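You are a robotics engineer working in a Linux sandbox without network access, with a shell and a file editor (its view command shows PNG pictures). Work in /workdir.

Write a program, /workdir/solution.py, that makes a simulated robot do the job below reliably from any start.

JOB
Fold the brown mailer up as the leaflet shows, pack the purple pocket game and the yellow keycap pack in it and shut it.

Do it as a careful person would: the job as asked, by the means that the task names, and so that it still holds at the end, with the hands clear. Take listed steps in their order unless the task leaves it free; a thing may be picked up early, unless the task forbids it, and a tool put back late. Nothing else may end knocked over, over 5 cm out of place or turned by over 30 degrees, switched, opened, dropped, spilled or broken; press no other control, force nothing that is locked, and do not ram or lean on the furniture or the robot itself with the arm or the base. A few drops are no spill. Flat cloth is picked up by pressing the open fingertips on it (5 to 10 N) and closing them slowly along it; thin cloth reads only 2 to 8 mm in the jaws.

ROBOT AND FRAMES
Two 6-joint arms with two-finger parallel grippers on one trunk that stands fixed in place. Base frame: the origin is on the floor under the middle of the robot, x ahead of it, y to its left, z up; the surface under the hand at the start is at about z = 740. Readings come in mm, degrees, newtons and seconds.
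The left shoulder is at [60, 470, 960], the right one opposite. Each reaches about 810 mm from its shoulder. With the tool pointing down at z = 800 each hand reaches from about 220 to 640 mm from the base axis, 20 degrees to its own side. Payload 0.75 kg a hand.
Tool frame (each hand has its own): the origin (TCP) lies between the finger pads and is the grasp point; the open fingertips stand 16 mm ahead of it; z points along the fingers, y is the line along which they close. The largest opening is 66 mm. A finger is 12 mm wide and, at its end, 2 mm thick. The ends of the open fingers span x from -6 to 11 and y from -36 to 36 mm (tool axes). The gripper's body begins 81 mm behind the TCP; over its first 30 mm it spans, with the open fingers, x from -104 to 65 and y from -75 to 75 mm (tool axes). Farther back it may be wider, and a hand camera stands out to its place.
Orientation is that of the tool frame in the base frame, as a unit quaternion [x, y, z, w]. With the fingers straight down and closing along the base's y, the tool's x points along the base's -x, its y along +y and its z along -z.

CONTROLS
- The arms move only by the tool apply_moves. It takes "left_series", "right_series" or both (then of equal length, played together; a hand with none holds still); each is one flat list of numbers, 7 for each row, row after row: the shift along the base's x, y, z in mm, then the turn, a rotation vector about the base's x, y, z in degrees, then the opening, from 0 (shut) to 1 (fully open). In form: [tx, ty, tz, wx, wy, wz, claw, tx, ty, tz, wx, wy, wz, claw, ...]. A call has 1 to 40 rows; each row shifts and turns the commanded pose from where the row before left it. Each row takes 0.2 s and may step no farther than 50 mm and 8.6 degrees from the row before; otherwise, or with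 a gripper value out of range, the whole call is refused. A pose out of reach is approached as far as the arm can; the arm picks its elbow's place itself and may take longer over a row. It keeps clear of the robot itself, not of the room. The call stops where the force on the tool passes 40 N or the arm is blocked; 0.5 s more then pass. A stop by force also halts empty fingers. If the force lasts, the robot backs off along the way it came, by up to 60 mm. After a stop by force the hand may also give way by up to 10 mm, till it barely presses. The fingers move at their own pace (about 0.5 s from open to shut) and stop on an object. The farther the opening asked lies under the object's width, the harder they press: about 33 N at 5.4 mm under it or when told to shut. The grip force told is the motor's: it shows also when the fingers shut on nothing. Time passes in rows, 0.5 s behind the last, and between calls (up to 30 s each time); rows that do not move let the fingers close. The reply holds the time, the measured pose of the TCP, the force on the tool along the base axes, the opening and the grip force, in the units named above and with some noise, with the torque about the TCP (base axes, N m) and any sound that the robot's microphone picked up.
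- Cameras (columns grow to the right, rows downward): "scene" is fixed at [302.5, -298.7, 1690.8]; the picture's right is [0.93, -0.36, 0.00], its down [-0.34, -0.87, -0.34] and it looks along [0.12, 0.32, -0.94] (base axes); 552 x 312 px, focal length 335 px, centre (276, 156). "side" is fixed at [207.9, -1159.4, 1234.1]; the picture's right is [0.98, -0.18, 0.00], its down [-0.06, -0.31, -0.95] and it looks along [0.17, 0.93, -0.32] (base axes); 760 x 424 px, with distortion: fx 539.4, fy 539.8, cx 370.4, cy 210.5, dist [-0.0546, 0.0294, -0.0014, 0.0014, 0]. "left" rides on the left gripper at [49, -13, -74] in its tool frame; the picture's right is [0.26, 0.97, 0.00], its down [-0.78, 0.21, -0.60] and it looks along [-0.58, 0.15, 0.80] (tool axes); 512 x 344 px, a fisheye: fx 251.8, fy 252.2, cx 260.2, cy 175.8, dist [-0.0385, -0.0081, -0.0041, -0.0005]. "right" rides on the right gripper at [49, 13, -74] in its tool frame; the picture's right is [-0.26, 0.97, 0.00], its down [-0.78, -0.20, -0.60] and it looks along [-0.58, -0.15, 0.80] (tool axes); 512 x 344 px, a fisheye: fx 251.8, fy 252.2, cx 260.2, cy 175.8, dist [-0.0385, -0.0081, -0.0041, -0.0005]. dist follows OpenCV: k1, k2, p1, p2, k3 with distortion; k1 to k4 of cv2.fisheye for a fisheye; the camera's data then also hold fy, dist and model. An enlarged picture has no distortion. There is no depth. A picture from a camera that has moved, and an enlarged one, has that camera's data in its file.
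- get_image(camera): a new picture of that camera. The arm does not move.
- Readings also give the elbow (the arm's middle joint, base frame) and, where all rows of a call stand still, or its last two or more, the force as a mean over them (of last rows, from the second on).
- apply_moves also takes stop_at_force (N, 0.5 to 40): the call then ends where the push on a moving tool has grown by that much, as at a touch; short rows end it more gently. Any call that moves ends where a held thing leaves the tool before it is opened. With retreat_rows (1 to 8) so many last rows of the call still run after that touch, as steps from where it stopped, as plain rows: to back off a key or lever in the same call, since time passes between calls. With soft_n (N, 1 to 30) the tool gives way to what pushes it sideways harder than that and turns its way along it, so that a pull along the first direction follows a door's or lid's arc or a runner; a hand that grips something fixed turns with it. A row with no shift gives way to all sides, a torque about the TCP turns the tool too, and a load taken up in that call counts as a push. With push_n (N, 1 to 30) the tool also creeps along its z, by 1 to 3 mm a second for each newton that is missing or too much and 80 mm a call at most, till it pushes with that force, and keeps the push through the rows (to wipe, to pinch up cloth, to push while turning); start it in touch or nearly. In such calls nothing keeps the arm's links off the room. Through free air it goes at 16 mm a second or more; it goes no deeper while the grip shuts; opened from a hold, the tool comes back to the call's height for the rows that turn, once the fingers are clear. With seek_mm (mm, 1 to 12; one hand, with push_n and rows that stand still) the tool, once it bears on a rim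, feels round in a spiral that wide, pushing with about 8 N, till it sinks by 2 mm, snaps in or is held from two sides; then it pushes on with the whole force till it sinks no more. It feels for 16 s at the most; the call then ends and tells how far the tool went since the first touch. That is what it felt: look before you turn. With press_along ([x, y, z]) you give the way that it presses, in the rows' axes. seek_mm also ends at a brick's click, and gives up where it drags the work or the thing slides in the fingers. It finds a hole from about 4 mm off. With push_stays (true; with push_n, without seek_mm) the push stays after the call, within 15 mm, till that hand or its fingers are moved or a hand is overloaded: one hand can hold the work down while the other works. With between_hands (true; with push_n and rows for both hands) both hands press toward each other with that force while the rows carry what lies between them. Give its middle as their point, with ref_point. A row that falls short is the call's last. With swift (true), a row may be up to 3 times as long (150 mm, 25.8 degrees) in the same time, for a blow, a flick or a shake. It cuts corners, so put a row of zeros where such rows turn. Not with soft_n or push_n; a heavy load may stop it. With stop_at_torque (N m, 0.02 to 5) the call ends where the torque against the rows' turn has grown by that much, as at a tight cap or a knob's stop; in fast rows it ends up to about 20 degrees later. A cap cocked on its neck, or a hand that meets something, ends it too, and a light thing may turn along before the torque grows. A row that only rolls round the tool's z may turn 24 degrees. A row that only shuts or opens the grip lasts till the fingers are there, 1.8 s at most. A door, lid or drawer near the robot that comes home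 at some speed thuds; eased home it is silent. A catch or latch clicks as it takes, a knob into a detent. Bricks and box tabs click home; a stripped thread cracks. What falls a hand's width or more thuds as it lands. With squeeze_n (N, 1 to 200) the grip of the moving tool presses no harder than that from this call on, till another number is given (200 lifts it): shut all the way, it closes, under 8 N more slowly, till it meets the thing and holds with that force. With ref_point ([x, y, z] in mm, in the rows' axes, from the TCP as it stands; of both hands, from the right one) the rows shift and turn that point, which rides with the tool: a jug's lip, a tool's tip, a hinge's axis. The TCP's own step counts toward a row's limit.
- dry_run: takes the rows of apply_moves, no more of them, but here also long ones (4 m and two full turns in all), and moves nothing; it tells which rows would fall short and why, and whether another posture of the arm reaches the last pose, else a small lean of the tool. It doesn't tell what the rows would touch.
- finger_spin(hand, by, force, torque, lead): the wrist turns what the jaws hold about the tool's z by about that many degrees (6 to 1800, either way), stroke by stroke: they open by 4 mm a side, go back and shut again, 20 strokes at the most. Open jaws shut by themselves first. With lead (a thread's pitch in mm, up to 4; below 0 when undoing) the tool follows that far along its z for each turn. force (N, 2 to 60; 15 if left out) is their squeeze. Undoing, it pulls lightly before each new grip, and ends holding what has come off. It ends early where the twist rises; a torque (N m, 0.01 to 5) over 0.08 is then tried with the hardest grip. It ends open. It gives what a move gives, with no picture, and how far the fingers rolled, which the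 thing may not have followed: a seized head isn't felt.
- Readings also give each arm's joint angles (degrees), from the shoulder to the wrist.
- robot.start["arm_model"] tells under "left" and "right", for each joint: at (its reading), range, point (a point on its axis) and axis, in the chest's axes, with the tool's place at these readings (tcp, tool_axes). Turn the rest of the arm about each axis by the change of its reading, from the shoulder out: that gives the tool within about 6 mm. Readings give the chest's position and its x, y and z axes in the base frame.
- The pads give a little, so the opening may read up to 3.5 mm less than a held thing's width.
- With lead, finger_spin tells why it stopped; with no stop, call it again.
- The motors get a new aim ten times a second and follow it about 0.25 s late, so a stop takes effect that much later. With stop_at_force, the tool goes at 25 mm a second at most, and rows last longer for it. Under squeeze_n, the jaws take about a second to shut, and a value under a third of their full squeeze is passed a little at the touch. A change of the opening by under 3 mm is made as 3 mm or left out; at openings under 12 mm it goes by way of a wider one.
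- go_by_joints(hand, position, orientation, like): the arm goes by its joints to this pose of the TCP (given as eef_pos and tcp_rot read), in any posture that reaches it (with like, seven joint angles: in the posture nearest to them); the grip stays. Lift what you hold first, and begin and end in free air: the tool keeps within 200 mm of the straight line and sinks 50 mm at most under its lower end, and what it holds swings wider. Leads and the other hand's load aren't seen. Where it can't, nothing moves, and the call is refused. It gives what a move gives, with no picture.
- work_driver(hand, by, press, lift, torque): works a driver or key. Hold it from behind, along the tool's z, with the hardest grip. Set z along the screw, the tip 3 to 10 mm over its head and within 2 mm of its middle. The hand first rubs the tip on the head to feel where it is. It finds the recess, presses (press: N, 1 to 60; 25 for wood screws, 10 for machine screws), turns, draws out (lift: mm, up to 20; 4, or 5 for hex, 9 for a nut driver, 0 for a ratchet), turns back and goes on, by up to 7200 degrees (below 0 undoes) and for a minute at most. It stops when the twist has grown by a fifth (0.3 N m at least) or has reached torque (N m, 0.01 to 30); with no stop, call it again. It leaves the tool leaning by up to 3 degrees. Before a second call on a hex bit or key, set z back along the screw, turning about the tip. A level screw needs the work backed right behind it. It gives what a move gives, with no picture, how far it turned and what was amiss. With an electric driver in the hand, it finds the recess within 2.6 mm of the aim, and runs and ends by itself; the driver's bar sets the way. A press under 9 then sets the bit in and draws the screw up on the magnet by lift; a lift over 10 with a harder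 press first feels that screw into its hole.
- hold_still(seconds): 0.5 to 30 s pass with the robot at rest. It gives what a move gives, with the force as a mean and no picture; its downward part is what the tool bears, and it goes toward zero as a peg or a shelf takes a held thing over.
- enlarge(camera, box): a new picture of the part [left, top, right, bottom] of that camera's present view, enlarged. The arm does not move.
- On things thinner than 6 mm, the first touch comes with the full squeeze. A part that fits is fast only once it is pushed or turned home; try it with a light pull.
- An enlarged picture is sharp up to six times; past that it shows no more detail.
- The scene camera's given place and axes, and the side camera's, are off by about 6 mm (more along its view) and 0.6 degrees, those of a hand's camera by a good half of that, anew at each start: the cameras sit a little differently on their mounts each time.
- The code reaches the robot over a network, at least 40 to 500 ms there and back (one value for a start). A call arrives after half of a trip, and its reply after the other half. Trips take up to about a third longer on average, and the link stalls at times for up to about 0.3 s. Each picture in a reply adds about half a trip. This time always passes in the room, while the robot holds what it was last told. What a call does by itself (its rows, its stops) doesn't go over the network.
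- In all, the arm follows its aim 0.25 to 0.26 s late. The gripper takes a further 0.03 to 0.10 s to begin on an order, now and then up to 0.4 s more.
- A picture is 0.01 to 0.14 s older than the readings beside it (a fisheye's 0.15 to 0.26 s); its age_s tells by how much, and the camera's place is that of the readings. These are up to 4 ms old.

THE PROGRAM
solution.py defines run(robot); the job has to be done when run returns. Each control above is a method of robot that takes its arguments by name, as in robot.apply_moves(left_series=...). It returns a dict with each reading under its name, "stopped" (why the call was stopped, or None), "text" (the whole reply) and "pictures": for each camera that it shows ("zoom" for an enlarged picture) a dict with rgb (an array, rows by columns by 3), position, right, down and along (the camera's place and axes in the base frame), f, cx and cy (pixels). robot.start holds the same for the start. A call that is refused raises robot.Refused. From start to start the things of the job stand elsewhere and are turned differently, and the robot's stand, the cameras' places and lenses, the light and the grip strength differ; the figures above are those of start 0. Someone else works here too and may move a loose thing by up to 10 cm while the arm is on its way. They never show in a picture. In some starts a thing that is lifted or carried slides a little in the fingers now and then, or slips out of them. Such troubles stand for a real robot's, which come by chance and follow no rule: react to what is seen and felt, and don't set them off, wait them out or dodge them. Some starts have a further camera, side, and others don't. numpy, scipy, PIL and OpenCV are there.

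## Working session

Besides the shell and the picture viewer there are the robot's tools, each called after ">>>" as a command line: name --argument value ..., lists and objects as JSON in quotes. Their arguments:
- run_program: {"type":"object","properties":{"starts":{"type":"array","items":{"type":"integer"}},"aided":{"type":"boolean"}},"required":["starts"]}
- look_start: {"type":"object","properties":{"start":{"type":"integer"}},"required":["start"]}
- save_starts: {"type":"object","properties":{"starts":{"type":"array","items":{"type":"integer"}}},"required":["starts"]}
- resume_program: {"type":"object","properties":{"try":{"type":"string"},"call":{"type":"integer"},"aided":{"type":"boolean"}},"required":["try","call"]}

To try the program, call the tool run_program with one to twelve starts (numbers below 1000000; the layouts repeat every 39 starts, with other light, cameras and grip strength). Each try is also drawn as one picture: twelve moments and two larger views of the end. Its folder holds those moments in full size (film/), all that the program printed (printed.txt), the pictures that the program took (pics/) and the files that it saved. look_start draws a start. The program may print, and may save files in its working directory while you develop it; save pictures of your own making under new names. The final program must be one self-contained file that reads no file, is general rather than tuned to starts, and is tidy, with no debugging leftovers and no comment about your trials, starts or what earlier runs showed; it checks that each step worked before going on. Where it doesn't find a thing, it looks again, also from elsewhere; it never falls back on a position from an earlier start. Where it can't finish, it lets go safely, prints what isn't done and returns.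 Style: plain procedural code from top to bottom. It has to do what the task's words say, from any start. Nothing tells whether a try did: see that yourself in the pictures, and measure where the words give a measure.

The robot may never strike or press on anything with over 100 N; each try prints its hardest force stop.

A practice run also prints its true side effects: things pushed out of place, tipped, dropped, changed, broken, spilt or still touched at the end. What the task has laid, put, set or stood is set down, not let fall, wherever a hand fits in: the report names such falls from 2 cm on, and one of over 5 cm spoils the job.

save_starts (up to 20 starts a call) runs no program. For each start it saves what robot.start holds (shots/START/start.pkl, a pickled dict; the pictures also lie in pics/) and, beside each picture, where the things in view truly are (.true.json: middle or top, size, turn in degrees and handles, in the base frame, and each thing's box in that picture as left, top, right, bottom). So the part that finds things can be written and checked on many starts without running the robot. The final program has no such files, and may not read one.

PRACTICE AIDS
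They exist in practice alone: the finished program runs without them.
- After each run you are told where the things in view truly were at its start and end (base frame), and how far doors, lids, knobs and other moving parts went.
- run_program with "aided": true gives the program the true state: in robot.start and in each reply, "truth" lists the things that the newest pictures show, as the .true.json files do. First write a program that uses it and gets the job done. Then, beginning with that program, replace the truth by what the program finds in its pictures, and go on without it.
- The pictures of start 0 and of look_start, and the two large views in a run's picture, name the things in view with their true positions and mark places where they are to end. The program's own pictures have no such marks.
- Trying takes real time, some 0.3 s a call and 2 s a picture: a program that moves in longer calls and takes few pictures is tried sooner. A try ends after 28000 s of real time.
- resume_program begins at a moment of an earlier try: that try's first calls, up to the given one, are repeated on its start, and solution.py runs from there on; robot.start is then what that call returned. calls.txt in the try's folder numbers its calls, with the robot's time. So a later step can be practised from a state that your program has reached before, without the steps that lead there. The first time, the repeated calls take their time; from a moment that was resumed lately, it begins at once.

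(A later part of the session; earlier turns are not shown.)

View /workdir/dev/m.png

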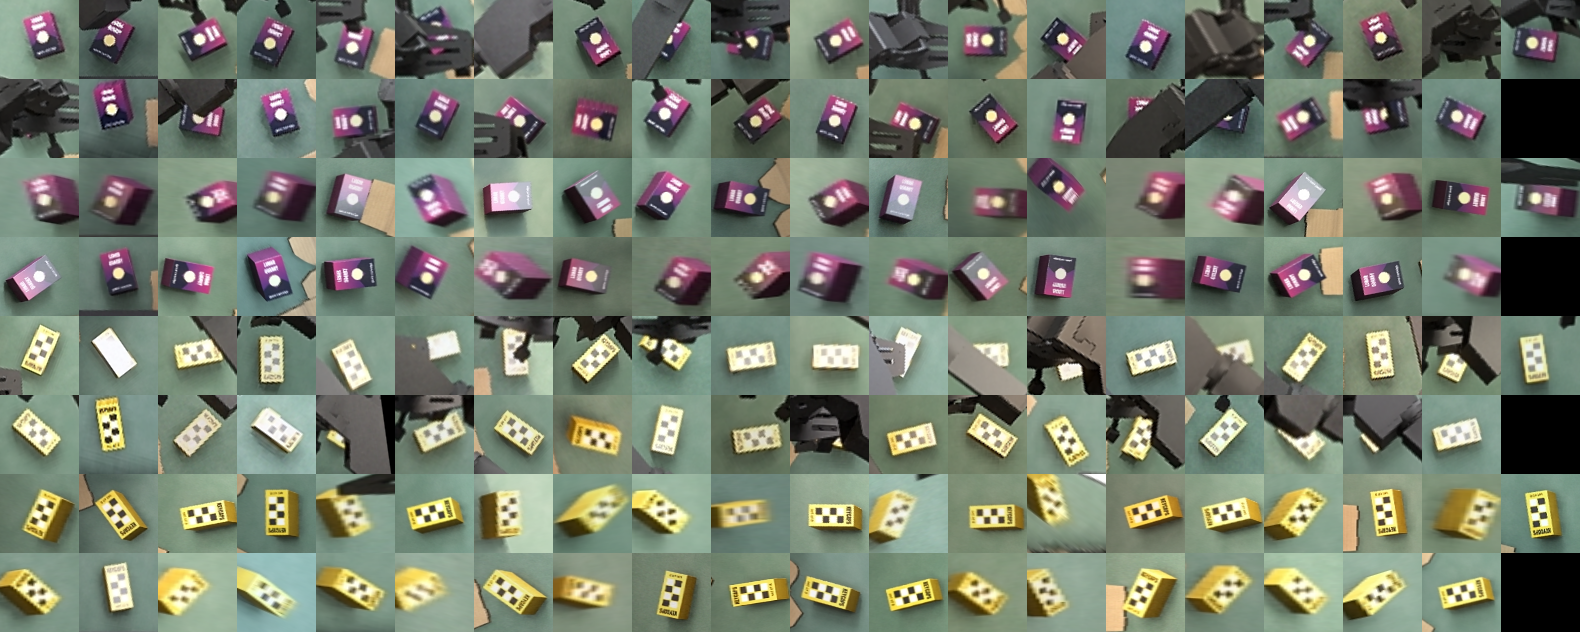

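```bash
cd /workdir; ls; ls dev; wc -l dev/*.py
```

```text
__pycache__
dev
pics
runs
shots
solution.py
start0
D.pkl
arm1.py
arm2.py
cal1.py
cal2.py
cal3.py
cal4.py
cal5.py
cal6.py
dbg.py
e1.py
e10.py
e11.py
e12.py
e13.py
e14.py
e15.py
e16.py
e17.py
e18.py
e19.py
e2.py
e20.py
e21.py
e22.py
e23.py
e24.py
e25.py
e26.py
e27.py
e28.py
e29.py
e3.py
e4.py
e5.py
e6.py
e7.py
e8.py
e9.py
ears.py
fr.pkl
geo.py
lib0.py
lid.py
m.png
mk.sh
mont.py
old_p3.py
outl.py
p1_model.py
p2_vision.py
p3_arm.py
p4_moves.py
plt.py
rect.png
side.py
t.py
t2.py
tab.py
tops.py
    47 dev/arm1.py
    19 dev/arm2.py
    37 dev/cal1.py
    42 dev/cal2.py
    27 dev/cal3.py
    18 dev/cal4.py
    17 dev/cal5.py
    18 dev/cal6.py
    67 dev/dbg.py
    17 dev/e1.py
    14 dev/e10.py
    31 dev/e11.py
    26 dev/e12.py
    19 dev/e13.py
    26 dev/e14.py
    37 dev/e15.py
    49 dev/e16.py
    13 dev/e17.py
    28 dev/e18.py
    42 dev/e19.py
    31 dev/e2.py
    12 dev/e20.py
    32 dev/e21.py
    32 dev/e22.py
    24 dev/e23.py
    12 dev/e24.py
    11 dev/e25.py
    11 dev/e26.py
    21 dev/e27.py
    11 dev/e28.py
    15 dev/e29.py
    14 dev/e3.py
    19 dev/e4.py
    31 dev/e5.py
    26 dev/e6.py
    15 dev/e7.py
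    19 dev/e8.py
    28 dev/e9.py
    32 dev/ears.py
    80 dev/geo.py
    59 dev/lib0.py
    96 dev/lid.py
    11 dev/mont.py
   152 dev/old_p3.py
    31 dev/outl.py
   165 dev/p1_model.py
   147 dev/p2_vision.py
   242 dev/p3_arm.py
   105 dev/p4_moves.py
    13 dev/plt.py
    60 dev/side.py
     6 dev/t.py
    13 dev/t2.py
     8 dev/tab.py
    12 dev/tops.py
  2190 total
```

```bash
cd /workdir/dev; cat p1_model.py; cat p2_vision.py
```

```text
import re

import cv2
import numpy as np
from scipy.spatial.transform import Rotation as Rot

TABLE = 740.0
CARD = 3.0
HANDS = ("left", "right")
SIDE = {"left": 1, "right": -1}


# ---------------------------------------------------------------- geometry

def rx(degrees):
    return Rot.from_euler("x", degrees, degrees=True).as_matrix()


def ry(degrees):
    return Rot.from_euler("y", degrees, degrees=True).as_matrix()


def rz(degrees):
    return Rot.from_euler("z", degrees, degrees=True).as_matrix()


def turn(vector):
    """Rotation matrix of a rotation vector in degrees."""
    return cv2.Rodrigues(np.radians(np.asarray(vector, float)))[0]


def turn_vector(matrix):
    return np.degrees(Rot.from_matrix(matrix).as_rotvec())


def frame(position=(0, 0, 0), rotation=np.eye(3)):
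    pose = np.eye(4)
    pose[:3, :3] = rotation
    pose[:3, 3] = position
    return pose


def hinge(point, axis, degrees):
    rotation = turn(np.asarray(axis, float) * degrees)
    return frame(point - rotation @ point, rotation)


def carry(pose, points):
    return np.asarray(points, float) @ pose[:3, :3].T + pose[:3, 3]


def inverse(pose):
    return frame(-pose[:3, :3].T @ pose[:3, 3], pose[:3, :3].T)


def on_table(place):
    """Frame of a thing that lies on the table at (x, y, yaw)."""
    return frame((place[0], place[1], TABLE), rz(place[2]))


# ---------------------------------------------------------------- the mailer's die-cut
# Mailer frame: u runs from the front wall to the lid, v to the left, z up from the table.

def make_panels():
    """Name -> (parent, point on the crease, axis of folding, outline in the flat blank)."""
    def both(half):
        return half + [(u, -v) for u, v in half[::-1]]

    def fore_aft(half):
        return half + [(-u, v) for u, v in half[::-1]]

    listed = [
        ("base", None, (0, 0), (1, 0), both([(52.5, 83.2), (-52.5, 83.2)])),
        ("front", "base", (-52.5, 0), (-1, 0),
         both([(-52.5, 80), (-109.5, 80), (-109.5, 10.5), (-103.5, 8.5), (-99.5, 3)])),
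        ("back", "base", (52.5, 0), (1, 0), both([(109.5, 80), (52.5, 80)])),
        ("lid", "back", (109.5, 0), (1, 0), both([(211.2, 72.5), (109.5, 72.5)])),
        ("flap", "lid", (211.2, 0), (1, 0),
         both([(261.7, 45), (260, 53.3), (254.3, 61.7), (247.5, 65.8), (241, 67.2), (211.2, 67.2)])),
    ]
    ear = [(107, 80), (105.6, 103.2), (91.5, 127.7), (60, 127.7), (55.3, 123.3), (55.3, 80)]
    for hand, s in SIDE.items():
        for name, parent, crease, outline in (
            ("front ear", "front", 80, [(-u, v) for u, v in ear]),
            ("back ear", "back", 80, ear),
            ("outer", "base", 83.2, fore_aft([(52.5, 83.2), (54, 89), (54, 140.3)])),
            ("top", hand + " outer", 140.3, fore_aft([(49.7, 140.3), (49.4, 147.1)])),
            ("inner", hand + " top", 147.1,
             fore_aft([(49.4, 147.1), (46.4, 201.7), (38.3, 201.7), (35.5, 204.5), (19.5, 204.5), (16.5, 201.7)])),
            ("wing", "lid", 72.3,
             [(204.5, 72.3), (187.7, 119.5), (155.6, 119.5), (143, 112.4), (131.6, 104), (122.3, 94.8),
              (115.7, 85.3), (112, 76), (111.7, 72.3)]),
        ):
            listed.append((hand + " " + name, parent, (0, s * crease), (0, s), [(u, s * v) for u, v in outline]))
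    return {name: (parent, np.array([*point, CARD / 2]), np.cross([*away, 0], [0, 0, 1.0]), np.array(outline, float))
            for name, parent, point, away, outline in listed}


PANELS = make_panels()
SLOTS = [np.array([(u + du, v + dv) for du, dv in ((11, 2.3), (11, -2.3), (-11, -2.3), (-11, 2.3))])
         for u in (27.5, -27.5) for v in (76.6, -76.6)]


def panel_frames(folds):
    """Where each panel lies in the mailer frame, given the creases' angles."""
    frames = {}
    for name, (parent, point, axis, _) in PANELS.items():
        frames[name] = frames[parent] @ hinge(point, axis, folds.get(name, 0.0)) if parent else np.eye(4)
    return frames


def rim_samples(outline, low, high, spacing):
    """Points along both rims of a plate, each with the direction of its edge."""
    points, tangents = [], []
    for a, b in zip(outline, np.roll(outline, -1, 0)):
        length = np.linalg.norm(b - a)
        count = int(round(length / spacing))
        for k in range(count):
            for z in (low, high):
                points.append([*(a + (b - a) * (k + 0.5) / count), z])
                tangents.append([*((b - a) / length), 0])
    return np.array(points), np.array(tangents)


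RIMS = {name: rim_samples(panel[3], 0, CARD, 5.0) for name, panel in PANELS.items()}


# ---------------------------------------------------------------- cameras

def camera_frame(picture):
    axes = np.column_stack([picture["right"], picture["down"], picture["along"]])
    left, _, right = np.linalg.svd(axes)
    return frame(picture["position"], left @ right)


def pixels(picture, local):
    """Pixels of points that are given in the camera's own frame."""
    x, y, z = np.moveaxis(np.asarray(local, float), -1, 0)
    k = picture.get("dist")
    if picture.get("model") == "fisheye":
        radius = np.hypot(x, y) + 1e-9
        angle = np.minimum(np.arctan2(radius, z), 1.45)
        t = angle ** 2
        scale = angle * (1 + t * (k[0] + t * (k[1] + t * (k[2] + t * k[3])))) / radius
        a, b = x * scale, y * scale
    else:
        z = np.maximum(z, 1.0)
        a, b = x / z, y / z
        if k is not None:
            t = np.minimum(a * a + b * b, 2.0)
            scale = 1 + t * (k[0] + t * (k[1] + t * k[4]))
            a, b = (a * scale + 2 * k[2] * a * b + k[3] * (t + 2 * a * a),
                    b * scale + k[2] * (t + 2 * b * b) + 2 * k[3] * a * b)
    return np.stack([a * picture["f"] + picture["cx"], b * picture.get("fy", picture["f"]) + picture["cy"]], -1)


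def sample(image, places):
    places = np.clip(places, -9, 9999).astype(np.float32)
    return cv2.remap(image, places[..., 0], places[..., 1], cv2.INTER_LINEAR)


def tint(rgb):
    """Above zero on card, below zero on the green table, about zero on the grey robot."""
    rgb = rgb.astype(np.float32)
    return (rgb[..., 0] - rgb[..., 1]) / (rgb.sum(-1) + 30)


# ---------------------------------------------------------------- finding the mailer in pictures

def prepare(picture, camera):
    """A picture with its camera's frame and the colour channel that tells card from table."""
    rgb = cv2.GaussianBlur(picture["rgb"].astype(np.float32), (0, 0), 0.8)
    return {"picture": picture, "camera": camera, "rgb": rgb, "tint": tint(rgb)}


def silhouette(view, to_camera, folds):
    """Mask of the mailer as the camera would see it, at twice the picture's size."""
    height, width = view["tint"].shape
    mask = np.zeros((2 * height, 2 * width), np.uint8)
    for name, pose in panel_frames(folds).items():
        outline = PANELS[name][3]
        steps = np.linspace(0, 1, 6, endpoint=False)[None, :, None]
        dense = (outline[:, None] + (np.roll(outline, -1, 0) - outline)[:, None] * steps).reshape(-1, 2)
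        for z in (0, CARD / 2, CARD):
            local = carry(to_camera @ pose, np.column_stack([dense, np.full(len(dense), z)]))
            corners = np.clip(pixels(view["picture"], local), -5000, 5000) * 2 + 0.5
            cv2.fillPoly(mask, [np.round(corners * 8).astype(np.int32)], 1, shift=3)
    if all(abs(angle) < 20 for name, angle in folds.items() if "outer" in name):
        for slot in SLOTS:
            hole = np.ones_like(mask)
            for z in (0, CARD):
                local = carry(to_camera, np.column_stack([slot, np.full(4, z)]))
                corners = np.clip(pixels(view["picture"], local), -5000, 5000) * 2 + 0.5
                hole &= cv2.fillPoly(np.zeros_like(mask), [np.round(corners * 8).astype(np.int32)], 1, shift=3)
    return mask


def outline_matches(view, to_camera, folds, reach):
    """Pairs points of the model's silhouette with the card-to-table edges near them."""
    picture = view["picture"]
    height, width = view["tint"].shape
    mask = silhouette(view, to_camera, folds)
    names, points, spots, normals = [], [], [], []
    for name, pose in panel_frames(folds).items():
        rim, tangent = RIMS[name]
        local = carry(to_camera @ pose, rim)
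        spot = pixels(picture, local)
        along = pixels(picture, carry(to_camera @ pose, rim + tangent)) - spot
        normal = along[:, ::-1] * [1, -1] / (np.linalg.norm(along, axis=1, keepdims=True) + 1e-9)
        covered = [sample(mask, ((spot + normal * d) * 2 + 0.5)[None])[0] > 0 for d in (1.0, 3.0, -1.0, -3.0)]
        outward, inward = ~(covered[0] | covered[1]), ~(covered[2] | covered[3])
        normal[inward] *= -1
        keep = (outward != inward) & (local[:, 2] > 15)
        keep &= (spot > 3).all(1) & (spot < [width - 4, height - 4]).all(1)
        other = (spot.reshape(-1, 2, 2)[:, ::-1].reshape(-1, 2) - spot)
        keep &= (other * normal).sum(1) <= 0
        names += [name] * int(keep.sum())
        points.append(rim[keep]), spots.append(spot[keep]), normals.append(normal[keep])
    names, points, spots, normals = np.array(names), np.vstack(points), np.vstack(spots), np.vstack(normals)
    if not len(points):
        return names, points, spots, normals, 0
    steps = np.arange(-reach - 3, reach + 3.01, 0.5)
    line = sample(view["tint"], spots[:, None] + normals[:, None] * steps[None, :, None])
    inside, outside = line[:, :-12], line[:, 12:]
    middle, span = view.get("levels", (0.0, 0.16))
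    clear = np.minimum(inside - middle, middle - outside) > 0.22 * span
    half = (inside + outside) / 2
    before, after = line[:, 6:-6] - half, line[:, 7:-5] - half
    crossing = clear & (before >= 0) & (after < 0)
    offsets = steps[6:-6] + 0.5 * before / np.where(crossing, before - after, 1)
    best = np.where(crossing, np.abs(offsets), np.inf).argmin(1)
    rows = np.arange(len(best))
    found = crossing[rows, best]
    targets = spots + normals * offsets[rows, best][:, None]
    return names[found], points[found], targets[found], normals[found], len(found)


def learn_levels(view, to_camera, folds):
    """Tint halfway between card and table in this picture, and the step between them."""
    mask = silhouette(view, to_camera, folds)[::2, ::2]
    near = cv2.dilate(mask, np.ones((41, 41), np.uint8)) > 0
    values = view["tint"][near & (view["rgb"].sum(-1) > 150)]
    if len(values) > 200:
        low, high = np.percentile(values, [8, 88])
        view["levels"] = ((low + high) / 2, max(high - low, 0.09))


def fit_outline(views, pose_of, folds_of, guess, spread, reaches):
    """Least squares of the silhouettes in all views; pose_of(x, k) takes the mailer into camera k."""
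    guess, spread = np.array(guess, float), np.array(spread, float)
    x = guess.copy()
    for k, view in enumerate(views):
        learn_levels(view, pose_of(x, k), folds_of(x))
    for reach in reaches:
        matches = [outline_matches(view, pose_of(x, k), folds_of(x), reach) for k, view in enumerate(views)]

        def misses(y):
            frames = panel_frames(folds_of(y))
            parts = [np.zeros(0)]
            for k, (names, points, targets, normals, _) in enumerate(matches):
                local, to_camera = np.zeros_like(points), pose_of(y, k)
                for name in set(names):
                    local[names == name] = carry(to_camera @ frames[name], points[names == name])
                parts.append(((pixels(views[k]["picture"], local) - targets) * normals).sum(1))
            return np.concatenate(parts)

        miss = misses(x)
        slope = np.column_stack([(misses(x + step) - miss) / 0.02 for step in 0.02 * np.eye(len(x))])
        move, scale = np.zeros(len(x)), max(0.8, reach / 4)
        for _ in range(6):
            weight = 1 / (1 + ((miss + slope @ move) / scale) ** 2) ** 2 / (2 * scale) ** 2
            normal = slope.T @ (slope * weight[:, None]) + np.diag(spread ** -2)
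            move = -np.linalg.solve(normal, slope.T @ (weight * miss) + (x - guess) / spread ** 2)
        x = x + move
    close = np.abs(misses(x)) < 1.2
    names = np.concatenate([m[0] for m in matches]).astype(str)
    return {"x": x, "error": np.sqrt(np.diag(np.linalg.inv(normal))), "information": normal,
            "hits": int(close.sum()), "tried": sum(m[4] for m in matches), "names": names[close],
            "rms": float(np.sqrt(np.mean(misses(x)[close] ** 2))) if close.any() else 9.0}


def top_view(view, centre, half, cell, height):
    """The picture laid out on a level plane: rows along x, columns along y."""
    steps = np.arange(-half, half + cell / 2, cell)
    xs, ys = np.meshgrid(centre[0] + steps, centre[1] + steps, indexing="ij")
    local = carry(inverse(view["camera"]), np.stack([xs, ys, np.full_like(xs, height)], -1))
    spots = pixels(view["picture"], local)
    spots[local[..., 2] < 0.3 * np.linalg.norm(local, axis=-1)] = -9
    return sample(view["rgb"], spots)


def search_blank(view, centre, slack, yaws):
    """Best (x, y, yaw) of the flat blank by its colour, and how much of it was seen (0 to 1)."""
    cell, size = 4.0, 70
    top = top_view(view, centre, slack + size * cell, cell, TABLE + CARD)
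    shade = tint(top)
    bright = top.sum(-1) > 120
    middle = np.mean(np.percentile(shade[bright], [15, 92])) if bright.sum() > 100 else 0.0
    votes = (np.clip((shade - middle) / 0.04, -1, 1) * bright).astype(np.float32)
    best = (-np.inf, None)
    for yaw in yaws:
        shape = np.zeros((2 * size + 1,) * 2, np.uint8)
        for panel in PANELS.values():
            corners = (panel[3] @ rz(yaw)[:2, :2].T / cell + size)[:, ::-1]
            cv2.fillPoly(shape, [np.round(corners * 8).astype(np.int32)], 1, shift=3)
        stencil = 2.0 * shape - cv2.dilate(shape, np.ones((11, 11), np.uint8))
        scores = cv2.matchTemplate(votes, stencil.astype(np.float32), cv2.TM_CCORR) / np.abs(stencil).sum()
        row, column = np.unravel_index(scores.argmax(), scores.shape)
        if scores[row, column] > best[0]:
            place = (centre[0] - slack + row * cell, centre[1] - slack + column * cell, yaw)
            best = (float(scores[row, column]), np.array(place, float))
    return best[1], best[0]
```

```bash
cd /workdir/dev; cat p3_arm.py; cat p4_moves.py
```

```text
# ---------------------------------------------------------------- the arms
# A hand's pose is that of its fingertips; "true" joint angles are the readings plus their offsets.

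JOINTS = [0, 1, 3, 4, 5, 6]
FRICTION = np.array([0.17, 1.0, 0.38, 0.17, 0.2, 0.21])     # degrees by which a joint trails its aim
STIFFNESS = np.array([43, 265, 227, 78, 37, 10.4])          # N m per radian
TIP = frame((0, 0, 16))
DOWN = np.diag([-1.0, 1.0, -1.0])
WIDEST = 66.0


def new_state(robot):
    start = robot.start
    state = {"robot": robot, "reply": start, "start": start, "folds": {}}
    for key in ("chain", "offset", "mount", "opening", "command", "doubt", "weight", "last"):
        state[key] = {}
    chest = frame(start["chest position"], np.array(start["chest axes"]).T)
    for hand in HANDS:
        model = start["arm_model"][hand]
        axes = np.array(model["axis"])[JOINTS]
        left, _, right = np.linalg.svd(np.array(model["tool_axes"]).T)
        state["chain"][hand] = {
            "at": np.array(model["at"])[JOINTS], "range": np.array(model["range"])[JOINTS],
            "points": carry(chest, np.array(model["point"])[JOINTS]),
            "axes": axes / np.linalg.norm(axes, axis=1, keepdims=True) @ chest[:3, :3].T,
            "tip": chest @ frame(model["tcp"], left @ right) @ TIP}
        state["offset"][hand] = np.zeros(6)
        state["mount"][hand] = np.zeros(6)
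        state["opening"][hand] = WIDEST
        state["weight"][hand] = 1.0
        guess_command(state, hand)
    return state


def forward(chain, angles):
    """Pose of the fingertips, its change per radian of each joint, and the places of the joints."""
    pose, points, axes = np.eye(4), [], []
    for point, axis, angle in zip(chain["points"], chain["axes"], angles - chain["at"]):
        points.append(pose[:3, :3] @ point + pose[:3, 3])
        axes.append(pose[:3, :3] @ axis)
        pose = pose @ hinge(point, axis, angle)
    pose = pose @ chain["tip"]
    axes, points = np.array(axes), np.array(points)
    return pose, np.vstack([np.cross(axes, pose[:3, 3] - points).T, axes.T]), points


def sag(chain, angles):
    """Degrees by which the arm's weight pulls each joint off its aim."""
    pose, jacobian, points = forward(chain, angles)
    levers = np.tile(27.0 * pose[:3, 2], (6, 1))
    levers[:2] += 1.02 * (points[2] - points[:2])
    levers[:3] += 0.8 * (points[4] - points[:3])
    return np.degrees((jacobian[3:].T * np.cross(levers, [0, 0, -9.81e-3])).sum(1) / STIFFNESS)


def solve_joints(chain, goal, angles):
    """Joint angles for a pose; out of reach the hand leans rather than fall short."""
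    weights = np.array([1, 1, 1, 60, 60, 60.0])
    low, high = chain["range"][:, 0] + 4, chain["range"][:, 1] - 4
    low[2] = 26
    angles = np.clip(angles, low, high)
    for _ in range(25):
        pose, jacobian, _ = forward(chain, angles)
        miss = weights * np.r_[goal[:3, 3] - pose[:3, 3], cv2.Rodrigues(goal[:3, :3] @ pose[:3, :3].T)[0][:, 0]]
        slope = jacobian * weights[:, None]
        for _ in range(2):
            step = np.degrees(np.linalg.solve(slope.T @ slope + 4.0 * np.eye(6), slope.T @ miss))
            slope[:, ((angles <= low) & (step < 0)) | ((angles >= high) & (step > 0))] = 0
        angles = np.clip(angles + step * min(1, 15 / (np.abs(step).max() + 1e-9)), low, high)
        if np.abs(step).max() < 0.01:
            break
    return angles


def posture(chain, goal):
    """The joint angles for a pose, with the wrist bent the usual way."""
    guess = np.array([45.0, 40, 100, 0, 55, 0])
    for _ in range(3):
        points = forward(chain, guess)[2]
        wrist = np.linalg.norm(forward(chain, guess)[0][:3, 3] - points[4])
        miss = goal[:3, 3] - wrist * goal[:3, 2] - points[4]
        axes = forward(chain, guess)[1][3:, :3].T
        guess[:3] += np.clip(np.degrees(np.linalg.lstsq(np.cross(axes, points[4] - points[:3]).T, miss, rcond=0.02)[0]), -25, 25)
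    tries = [np.r_[guess[:3], forearm, bend, roll] for forearm in range(-60, 151, 30) for bend in (30, 70)
             for roll in range(-160, 161, 40)]
    return solve_joints(chain, goal, max(tries, key=lambda q: (forward(chain, q)[0][:3, :3] * goal[:3, :3]).sum()))


def read_joints(state, hand):
    return np.array(state["reply"][hand + "_joint angles"], float)[JOINTS]


def hand_pose(state, hand):
    """Where the fingertips truly are."""
    return forward(state["chain"][hand], read_joints(state, hand) + state["offset"][hand])[0]


def guess_command(state, hand):
    """Takes the commanded pose, which no reading tells, to be the one that holds the arm where it is."""
    chain, angles = state["chain"][hand], read_joints(state, hand)
    state["command"][hand] = forward(chain, angles - state["weight"][hand] * sag(chain, angles))[0] @ inverse(TIP)
    state["doubt"][hand] = np.diag(np.array([4, 4, 5, 0.7, 0.7, 0.7, 0.15]) ** 2)
    state["last"][hand] = None


def learn_command(state, hand, expected, trusted):
    """Kalman step for the commanded pose and the arm's weight, from where a free move has ended."""
    chain, angles = state["chain"][hand], read_joints(state, hand)
    pose, jacobian, _ = forward(chain, angles)
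    effect = np.zeros((6, 6))
    effect[:3, :3] = np.eye(3)
    effect[3:, 3:] = np.radians(pose[:3, :3])
    effect[:3, 3:] = np.cross(effect[3:, 3:].T, pose[:3, :3] @ TIP[:3, 3]).T
    slope = np.column_stack([np.degrees(np.linalg.pinv(jacobian) @ effect), sag(chain, angles)])
    noise = np.array([0.12, 0.14, 0.14, 0.2, 0.2, 0.2]) * np.where(trusted, 1, 20)
    noise[[3, 5]] /= max(abs(np.sin(np.radians(angles[4]))), 0.01)
    doubt = state["doubt"][hand] + np.diag(np.array([0.1, 0.1, 0.1, 0.02, 0.02, 0.02, 0]) ** 2)
    spread = slope @ doubt @ slope.T + np.diag(noise ** 2)
    miss = angles - expected
    surprise = miss @ np.linalg.solve(spread, miss) / 15
    gain = doubt @ slope.T @ np.linalg.inv(spread + max(surprise - 1, 0) * np.diag(noise ** 2))
    change, command = gain @ miss, state["command"][hand]
    state["doubt"][hand] = (np.eye(7) - gain @ slope) @ doubt
    state["command"][hand] = frame(command[:3, 3] + change[:3], command[:3, :3] @ turn(change[3:6]))
    state["weight"][hand] += change[6]


def between(start, goal, count):
    spin = turn_vector(goal[:3, :3] @ start[:3, :3].T)
    return [frame(start[:3, 3] + (goal[:3, 3] - start[:3, 3]) * k / count, turn(spin * k / count) @ start[:3, :3])
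            for k in range(1, count + 1)]


def rows_needed(start, goal, step):
    spin = np.linalg.norm(turn_vector(goal[:3, :3] @ start[:3, :3].T))
    return int(max(1, np.ceil(np.linalg.norm(goal[:3, 3] - start[:3, 3]) / step), np.ceil(spin / min(7, step / 2 + 1))))


def by_joints(chain, first, last, step):
    """A straight way for the fingertips on which the wrist turns evenly from one posture to the other."""
    start, goal = forward(chain, first)[0][:3, 3], forward(chain, last)[0][:3, 3]
    count = int(max(np.abs(last - first).max() / 7, np.linalg.norm(goal - start) / step)) + 1
    return [frame(start + (goal - start) * part, forward(chain, first + (last - first) * part)[0][:3, :3])
            for part in np.arange(1, count) / count]


def row(pose, opening=0.0, force=(0, 0, 0)):
    """A fingertip pose with the opening and the force that the tips are to put on what they touch."""
    return pose, float(opening), np.array(force, float)


def plan_aims(state, hand, path):
    """Joint aims for the rows: each leads its joint by its friction, its weight and the force wanted."""
    chain, offset = state["chain"][hand], state["offset"][hand]
    angles = read_joints(state, hand)
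    lead, aims = np.zeros(6), []
    for pose, _, force in path:
        wanted = solve_joints(chain, pose, angles + offset) - offset
        lead = np.clip(lead + 6 * (wanted - angles), -FRICTION, FRICTION)
        angles = wanted
        load = np.degrees(forward(chain, angles + offset)[1][:3].T @ force / 1000 / STIFFNESS)
        rest = angles + load - state["weight"][hand] * sag(chain, angles)
        aims.append(rest + lead)
    return aims + [aims[-1], aims[-1], rest], angles, np.abs(lead) > 0.99 * FRICTION


def play(state, paths, touching, options):
    """Sends the paths to the arms; returns how many of their rows were done."""
    count = len(next(iter(paths.values())))
    plans = {hand: plan_aims(state, hand, path) for hand, path in paths.items()}
    tools = {hand: [state["command"][hand]] + [forward(state["chain"][hand], aim)[0] @ inverse(TIP) for aim in plan[0]]
             for hand, plan in plans.items()}
    rows, source = {hand: [] for hand in paths}, []
    for k in range(count + 3):
        moves = {hand: np.r_[tool[k + 1][:3, 3] - tool[k][:3, 3],
                             turn_vector(tool[k + 1][:3, :3] @ tool[k][:3, :3].T)] for hand, tool in tools.items()}
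        parts = int(max(max(np.linalg.norm(m[:3]) / 48, np.linalg.norm(m[3:]) / 8.3) for m in moves.values())) + 1
        source += [min(k, count - 1)] * parts
        for hand, step in moves.items():
            rows[hand] += [[*(step / parts), np.clip(paths[hand][source[-1]][1] / WIDEST, 0, 1)]] * parts
    for first in range(0, len(source), 40):
        series = {hand + "_series": np.ravel(rows[hand][first:first + 40]).tolist() for hand in rows}
        state["reply"] = state["robot"].apply_moves(**series, **options)
        stopped = state["reply"]["stopped"]
        if "sound" in state["reply"]["text"] or "click" in state["reply"]["text"]: print("   SOUND", prose(state)[:150])  # DEV
        if stopped:
            print("   STOP", stopped[:70])  # DEV
            number = re.search(r"row (\d+)", stopped)
            done = source[min(first + int(number.group(1)) - 1 if number else first, len(source) - 1)]
            for hand in HANDS:
                guess_command(state, hand)
            for hand, path in paths.items():
                state["opening"][hand] = path[done][1]
            return done
    for hand, (_, wanted, moved) in plans.items():
        state["command"][hand] = tools[hand][-1]
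        state["last"][hand] = paths[hand][-1]
        state["opening"][hand] = paths[hand][-1][1]
        if hand not in touching and not paths[hand][-1][2].any():
            learn_command(state, hand, wanted, moved)
    return count


def follow(state, paths, touching=(), carrying=False, **options):
    """Plays rows for one hand or both; a hand in touching may be held up by what it touches."""
    for _ in range(4):
        count = max(len(path) for path in paths.values())
        paths = {hand: list(path) + [path[-1]] * (count - len(path)) for hand, path in paths.items()}
        resting = {hand: [last] for hand, last in state["last"].items() if last and hand not in paths}
        done = play(state, paths, touching, options)
        if done == count:
            return True
        if carrying or "left the tool" not in state["reply"]["stopped"]:
            break
        paths, touching = {**resting, **{hand: path[done:] for hand, path in paths.items()}}, HANDS
    return False


def route(state, hand, stops, step):
    """Rows from where the hand was last sent through the stops, step mm apart."""
    chain = state["chain"][hand]
    pose, _, force = state["last"][hand] or row(hand_pose(state, hand))
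    angles = solve_joints(chain, pose, read_joints(state, hand))
    path = []
    for goal, goal_opening, goal_force in stops:
        poses = between(pose, goal, rows_needed(pose, goal, step))
        if len(poses) > 2 and not np.allclose(pose[:3, :3], goal[:3, :3], atol=0.1):
            first, angles = angles, posture(chain, goal)
            if np.abs(angles - first)[3:].max() > 60:
                poses = by_joints(chain, first, angles, step) + [goal]
        else:
            angles = solve_joints(chain, goal, angles)
        for k, between_pose in enumerate(poses, 1):
            path.append((between_pose, goal_opening, force + (goal_force - force) * k / len(poses)))
        pose, force = goal, goal_force
    return path


def move(state, step=30, touching=(), **stops):
    return follow(state, {hand: route(state, hand, way, step) for hand, way in stops.items()}, touching)


# ---------------------------------------------------------------- poses in the mailer frame

def lean(hand, outward=0.0, away=0.0, roll=0.0):
    """Tool axes: rolled, then leaning away from the robot and out to the hand's own side (degrees)."""
    return rx(-SIDE[hand] * outward) @ ry(away) @ rz(SIDE[hand] * roll) @ DOWN


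def finger_at(point, rotation, opening, toward):
    """Pose that puts one fingertip on the point; the other finger lies toward the given direction."""
    side = np.sign(rotation[:, 1] @ np.asarray(toward, float))
    return frame(np.asarray(point, float) + side * rotation[:, 1] * opening / 2, rotation)


def about_crease(name, angle):
    """Motion of a panel, whose parent lies flat, from flat to that angle."""
    return hinge(PANELS[name][1], PANELS[name][2], angle)


def shifted(pose, shift):
    return frame(pose[:3, 3] + np.asarray(shift, float), pose[:3, :3])


def at(state, pose, opening=0.0, force=(0, 0, 0)):
    """A row whose pose and force are given in the mailer frame."""
    mailer = on_table(state["place"])
    return row(mailer @ pose, opening, mailer[:3, :3] @ np.asarray(force, float))


def steps(*keys, count=6):
    """Values in between the given tuples of numbers."""
    return [value for a, b in zip(keys, keys[1:]) for value in np.linspace(a, b, count + 1)[1:]]


def rest(state, seconds):
    state["reply"] = state["robot"].hold_still(seconds=seconds)


def press_down(state, hand, pose, opening, force):
    """Sets the fingertips down from just above the pose and presses there."""
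    path = route(state, hand, [at(state, shifted(pose, (0, 0, 8)), opening)], 8)
    state["last"][hand] = path[-1]
    path += route(state, hand, [at(state, pose, opening)], 3)
    path += [at(state, pose, opening, (0, 0, -force * part)) for part in (0.3, 0.65, 1)]
    return follow(state, {hand: path}, HANDS)


def hook_pose(name, spot, rotation, angle, opening):
    """The inner finger stands on the spot; the hand is turned about it like the panel."""
    axis = PANELS[name][2]
    return finger_at((*spot, CARD - 1), turn(axis * angle) @ rotation, opening, np.cross([0, 0, 1], axis))


def hook(state, hand, name, edge, rotation, angle, gap=5.0):
    """Raises a flat panel: one fingertip pins the card by the crease, the other lifts the free edge."""
    outward = np.cross([0, 0, 1], PANELS[name][2])
    spot = np.array(edge) + outward[:2] * (gap - WIDEST)
    flat = hook_pose(name, spot, rotation, -2.6, WIDEST)
    move(state, **{hand: [at(state, shifted(flat, (0, 0, 30)), WIDEST)]})
    press_down(state, hand, flat, WIDEST, 18); log = [tips(state, hand, outward)]
    path = [at(state, shifted(flat, -outward * gap / 2 * part), 15, (0, 0, -18)) for part in (0, 0.3, 0.6, 1, 1)]
    follow(state, {hand: path}, HANDS, squeeze_n=9); log += [tips(state, hand, outward)]
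    width = state["reply"][hand + "_width"]
    poses = [hook_pose(name, spot, rotation, a, width) for a, in steps((-2.6,), (angle,), count=11)]
    follow(state, {hand: [at(state, pose, 15, (0, 0, -15)) for pose in poses]}, HANDS); log += [tips(state, hand, outward), now(state, name)]
    rest(state, 4)
    path = [at(state, poses[-1], WIDEST, (0, 0, -8))] * 3
    follow(state, {hand: path + [at(state, shifted(poses[-1], (0, 0, up)), WIDEST) for up in (0, 6, 20, 35)]}, HANDS, squeeze_n=200)
    print('hook', name, *log, 'rest', now(state, name), trueplace(state['reply']))


def slide(state, hand, grip, opening, goal, also=None):
    """Slides the mailer to the goal under the fingertips, which already press on it."""
    start, goal = np.array(state["place"], float), np.array(goal, float)
    reach = np.linalg.norm(goal[:2] - start[:2]) + 2.5 * abs(goal[2] - start[2])
    paths = {hand: [at(state, grip, opening, (0, 0, -7))]}
    for place in steps(start, goal, count=int(reach / 7) + 2):
        state["place"] = place
        pose = on_table(place) @ grip
        way = pose[:3, 3] - paths[hand][-1][0][:3, 3]
        paths[hand].append(row(pose, opening, 3.5 * way / (np.linalg.norm(way) + 1e-6) + [0, 0, -7]))
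        for other, (held, held_opening) in (also or {}).items():
            paths.setdefault(other, []).append(at(state, held, held_opening))
    paths[hand].append(at(state, grip, opening, (0, 0, -7)))
    return follow(state, paths, HANDS)


def wing_grip(hand, back, wing, reach):
    """Jaws astride the hand's own lid wing, with the tips that far from its crease."""
    grip = frame((178, SIDE[hand] * (72.3 + reach), CARD / 2), rz(-SIDE[hand] * 24) @ lean(hand, 90) @ rz(180))
    return panel_frames({"back": back, hand + " wing": wing})[hand + " wing"] @ grip


WEDGE = np.array([(x * (6 + 0.31 * back) + 1, y * (1.5 + 0.43 * back), -back)
                  for back in range(0, 44, 2) for x in (-1, 0, 1) for y in (-1, 0, 1)])


def against(folds, name, spot, rotation, clear=0.0):
    """Pose of the shut fingers that just touch a panel's outer face, with their tips over the spot."""
    panel = panel_frames(folds)[name]
    local = WEDGE @ (panel[:3, :3].T @ rotation).T + [*spot, 0]
    outline = PANELS[name][3].astype(np.float32)
    depth = max(point[2] for point in local if cv2.pointPolygonTest(outline, tuple(point[:2]), True) > -1)
    return frame(carry(panel, (*spot, -depth - clear)), rotation)
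```

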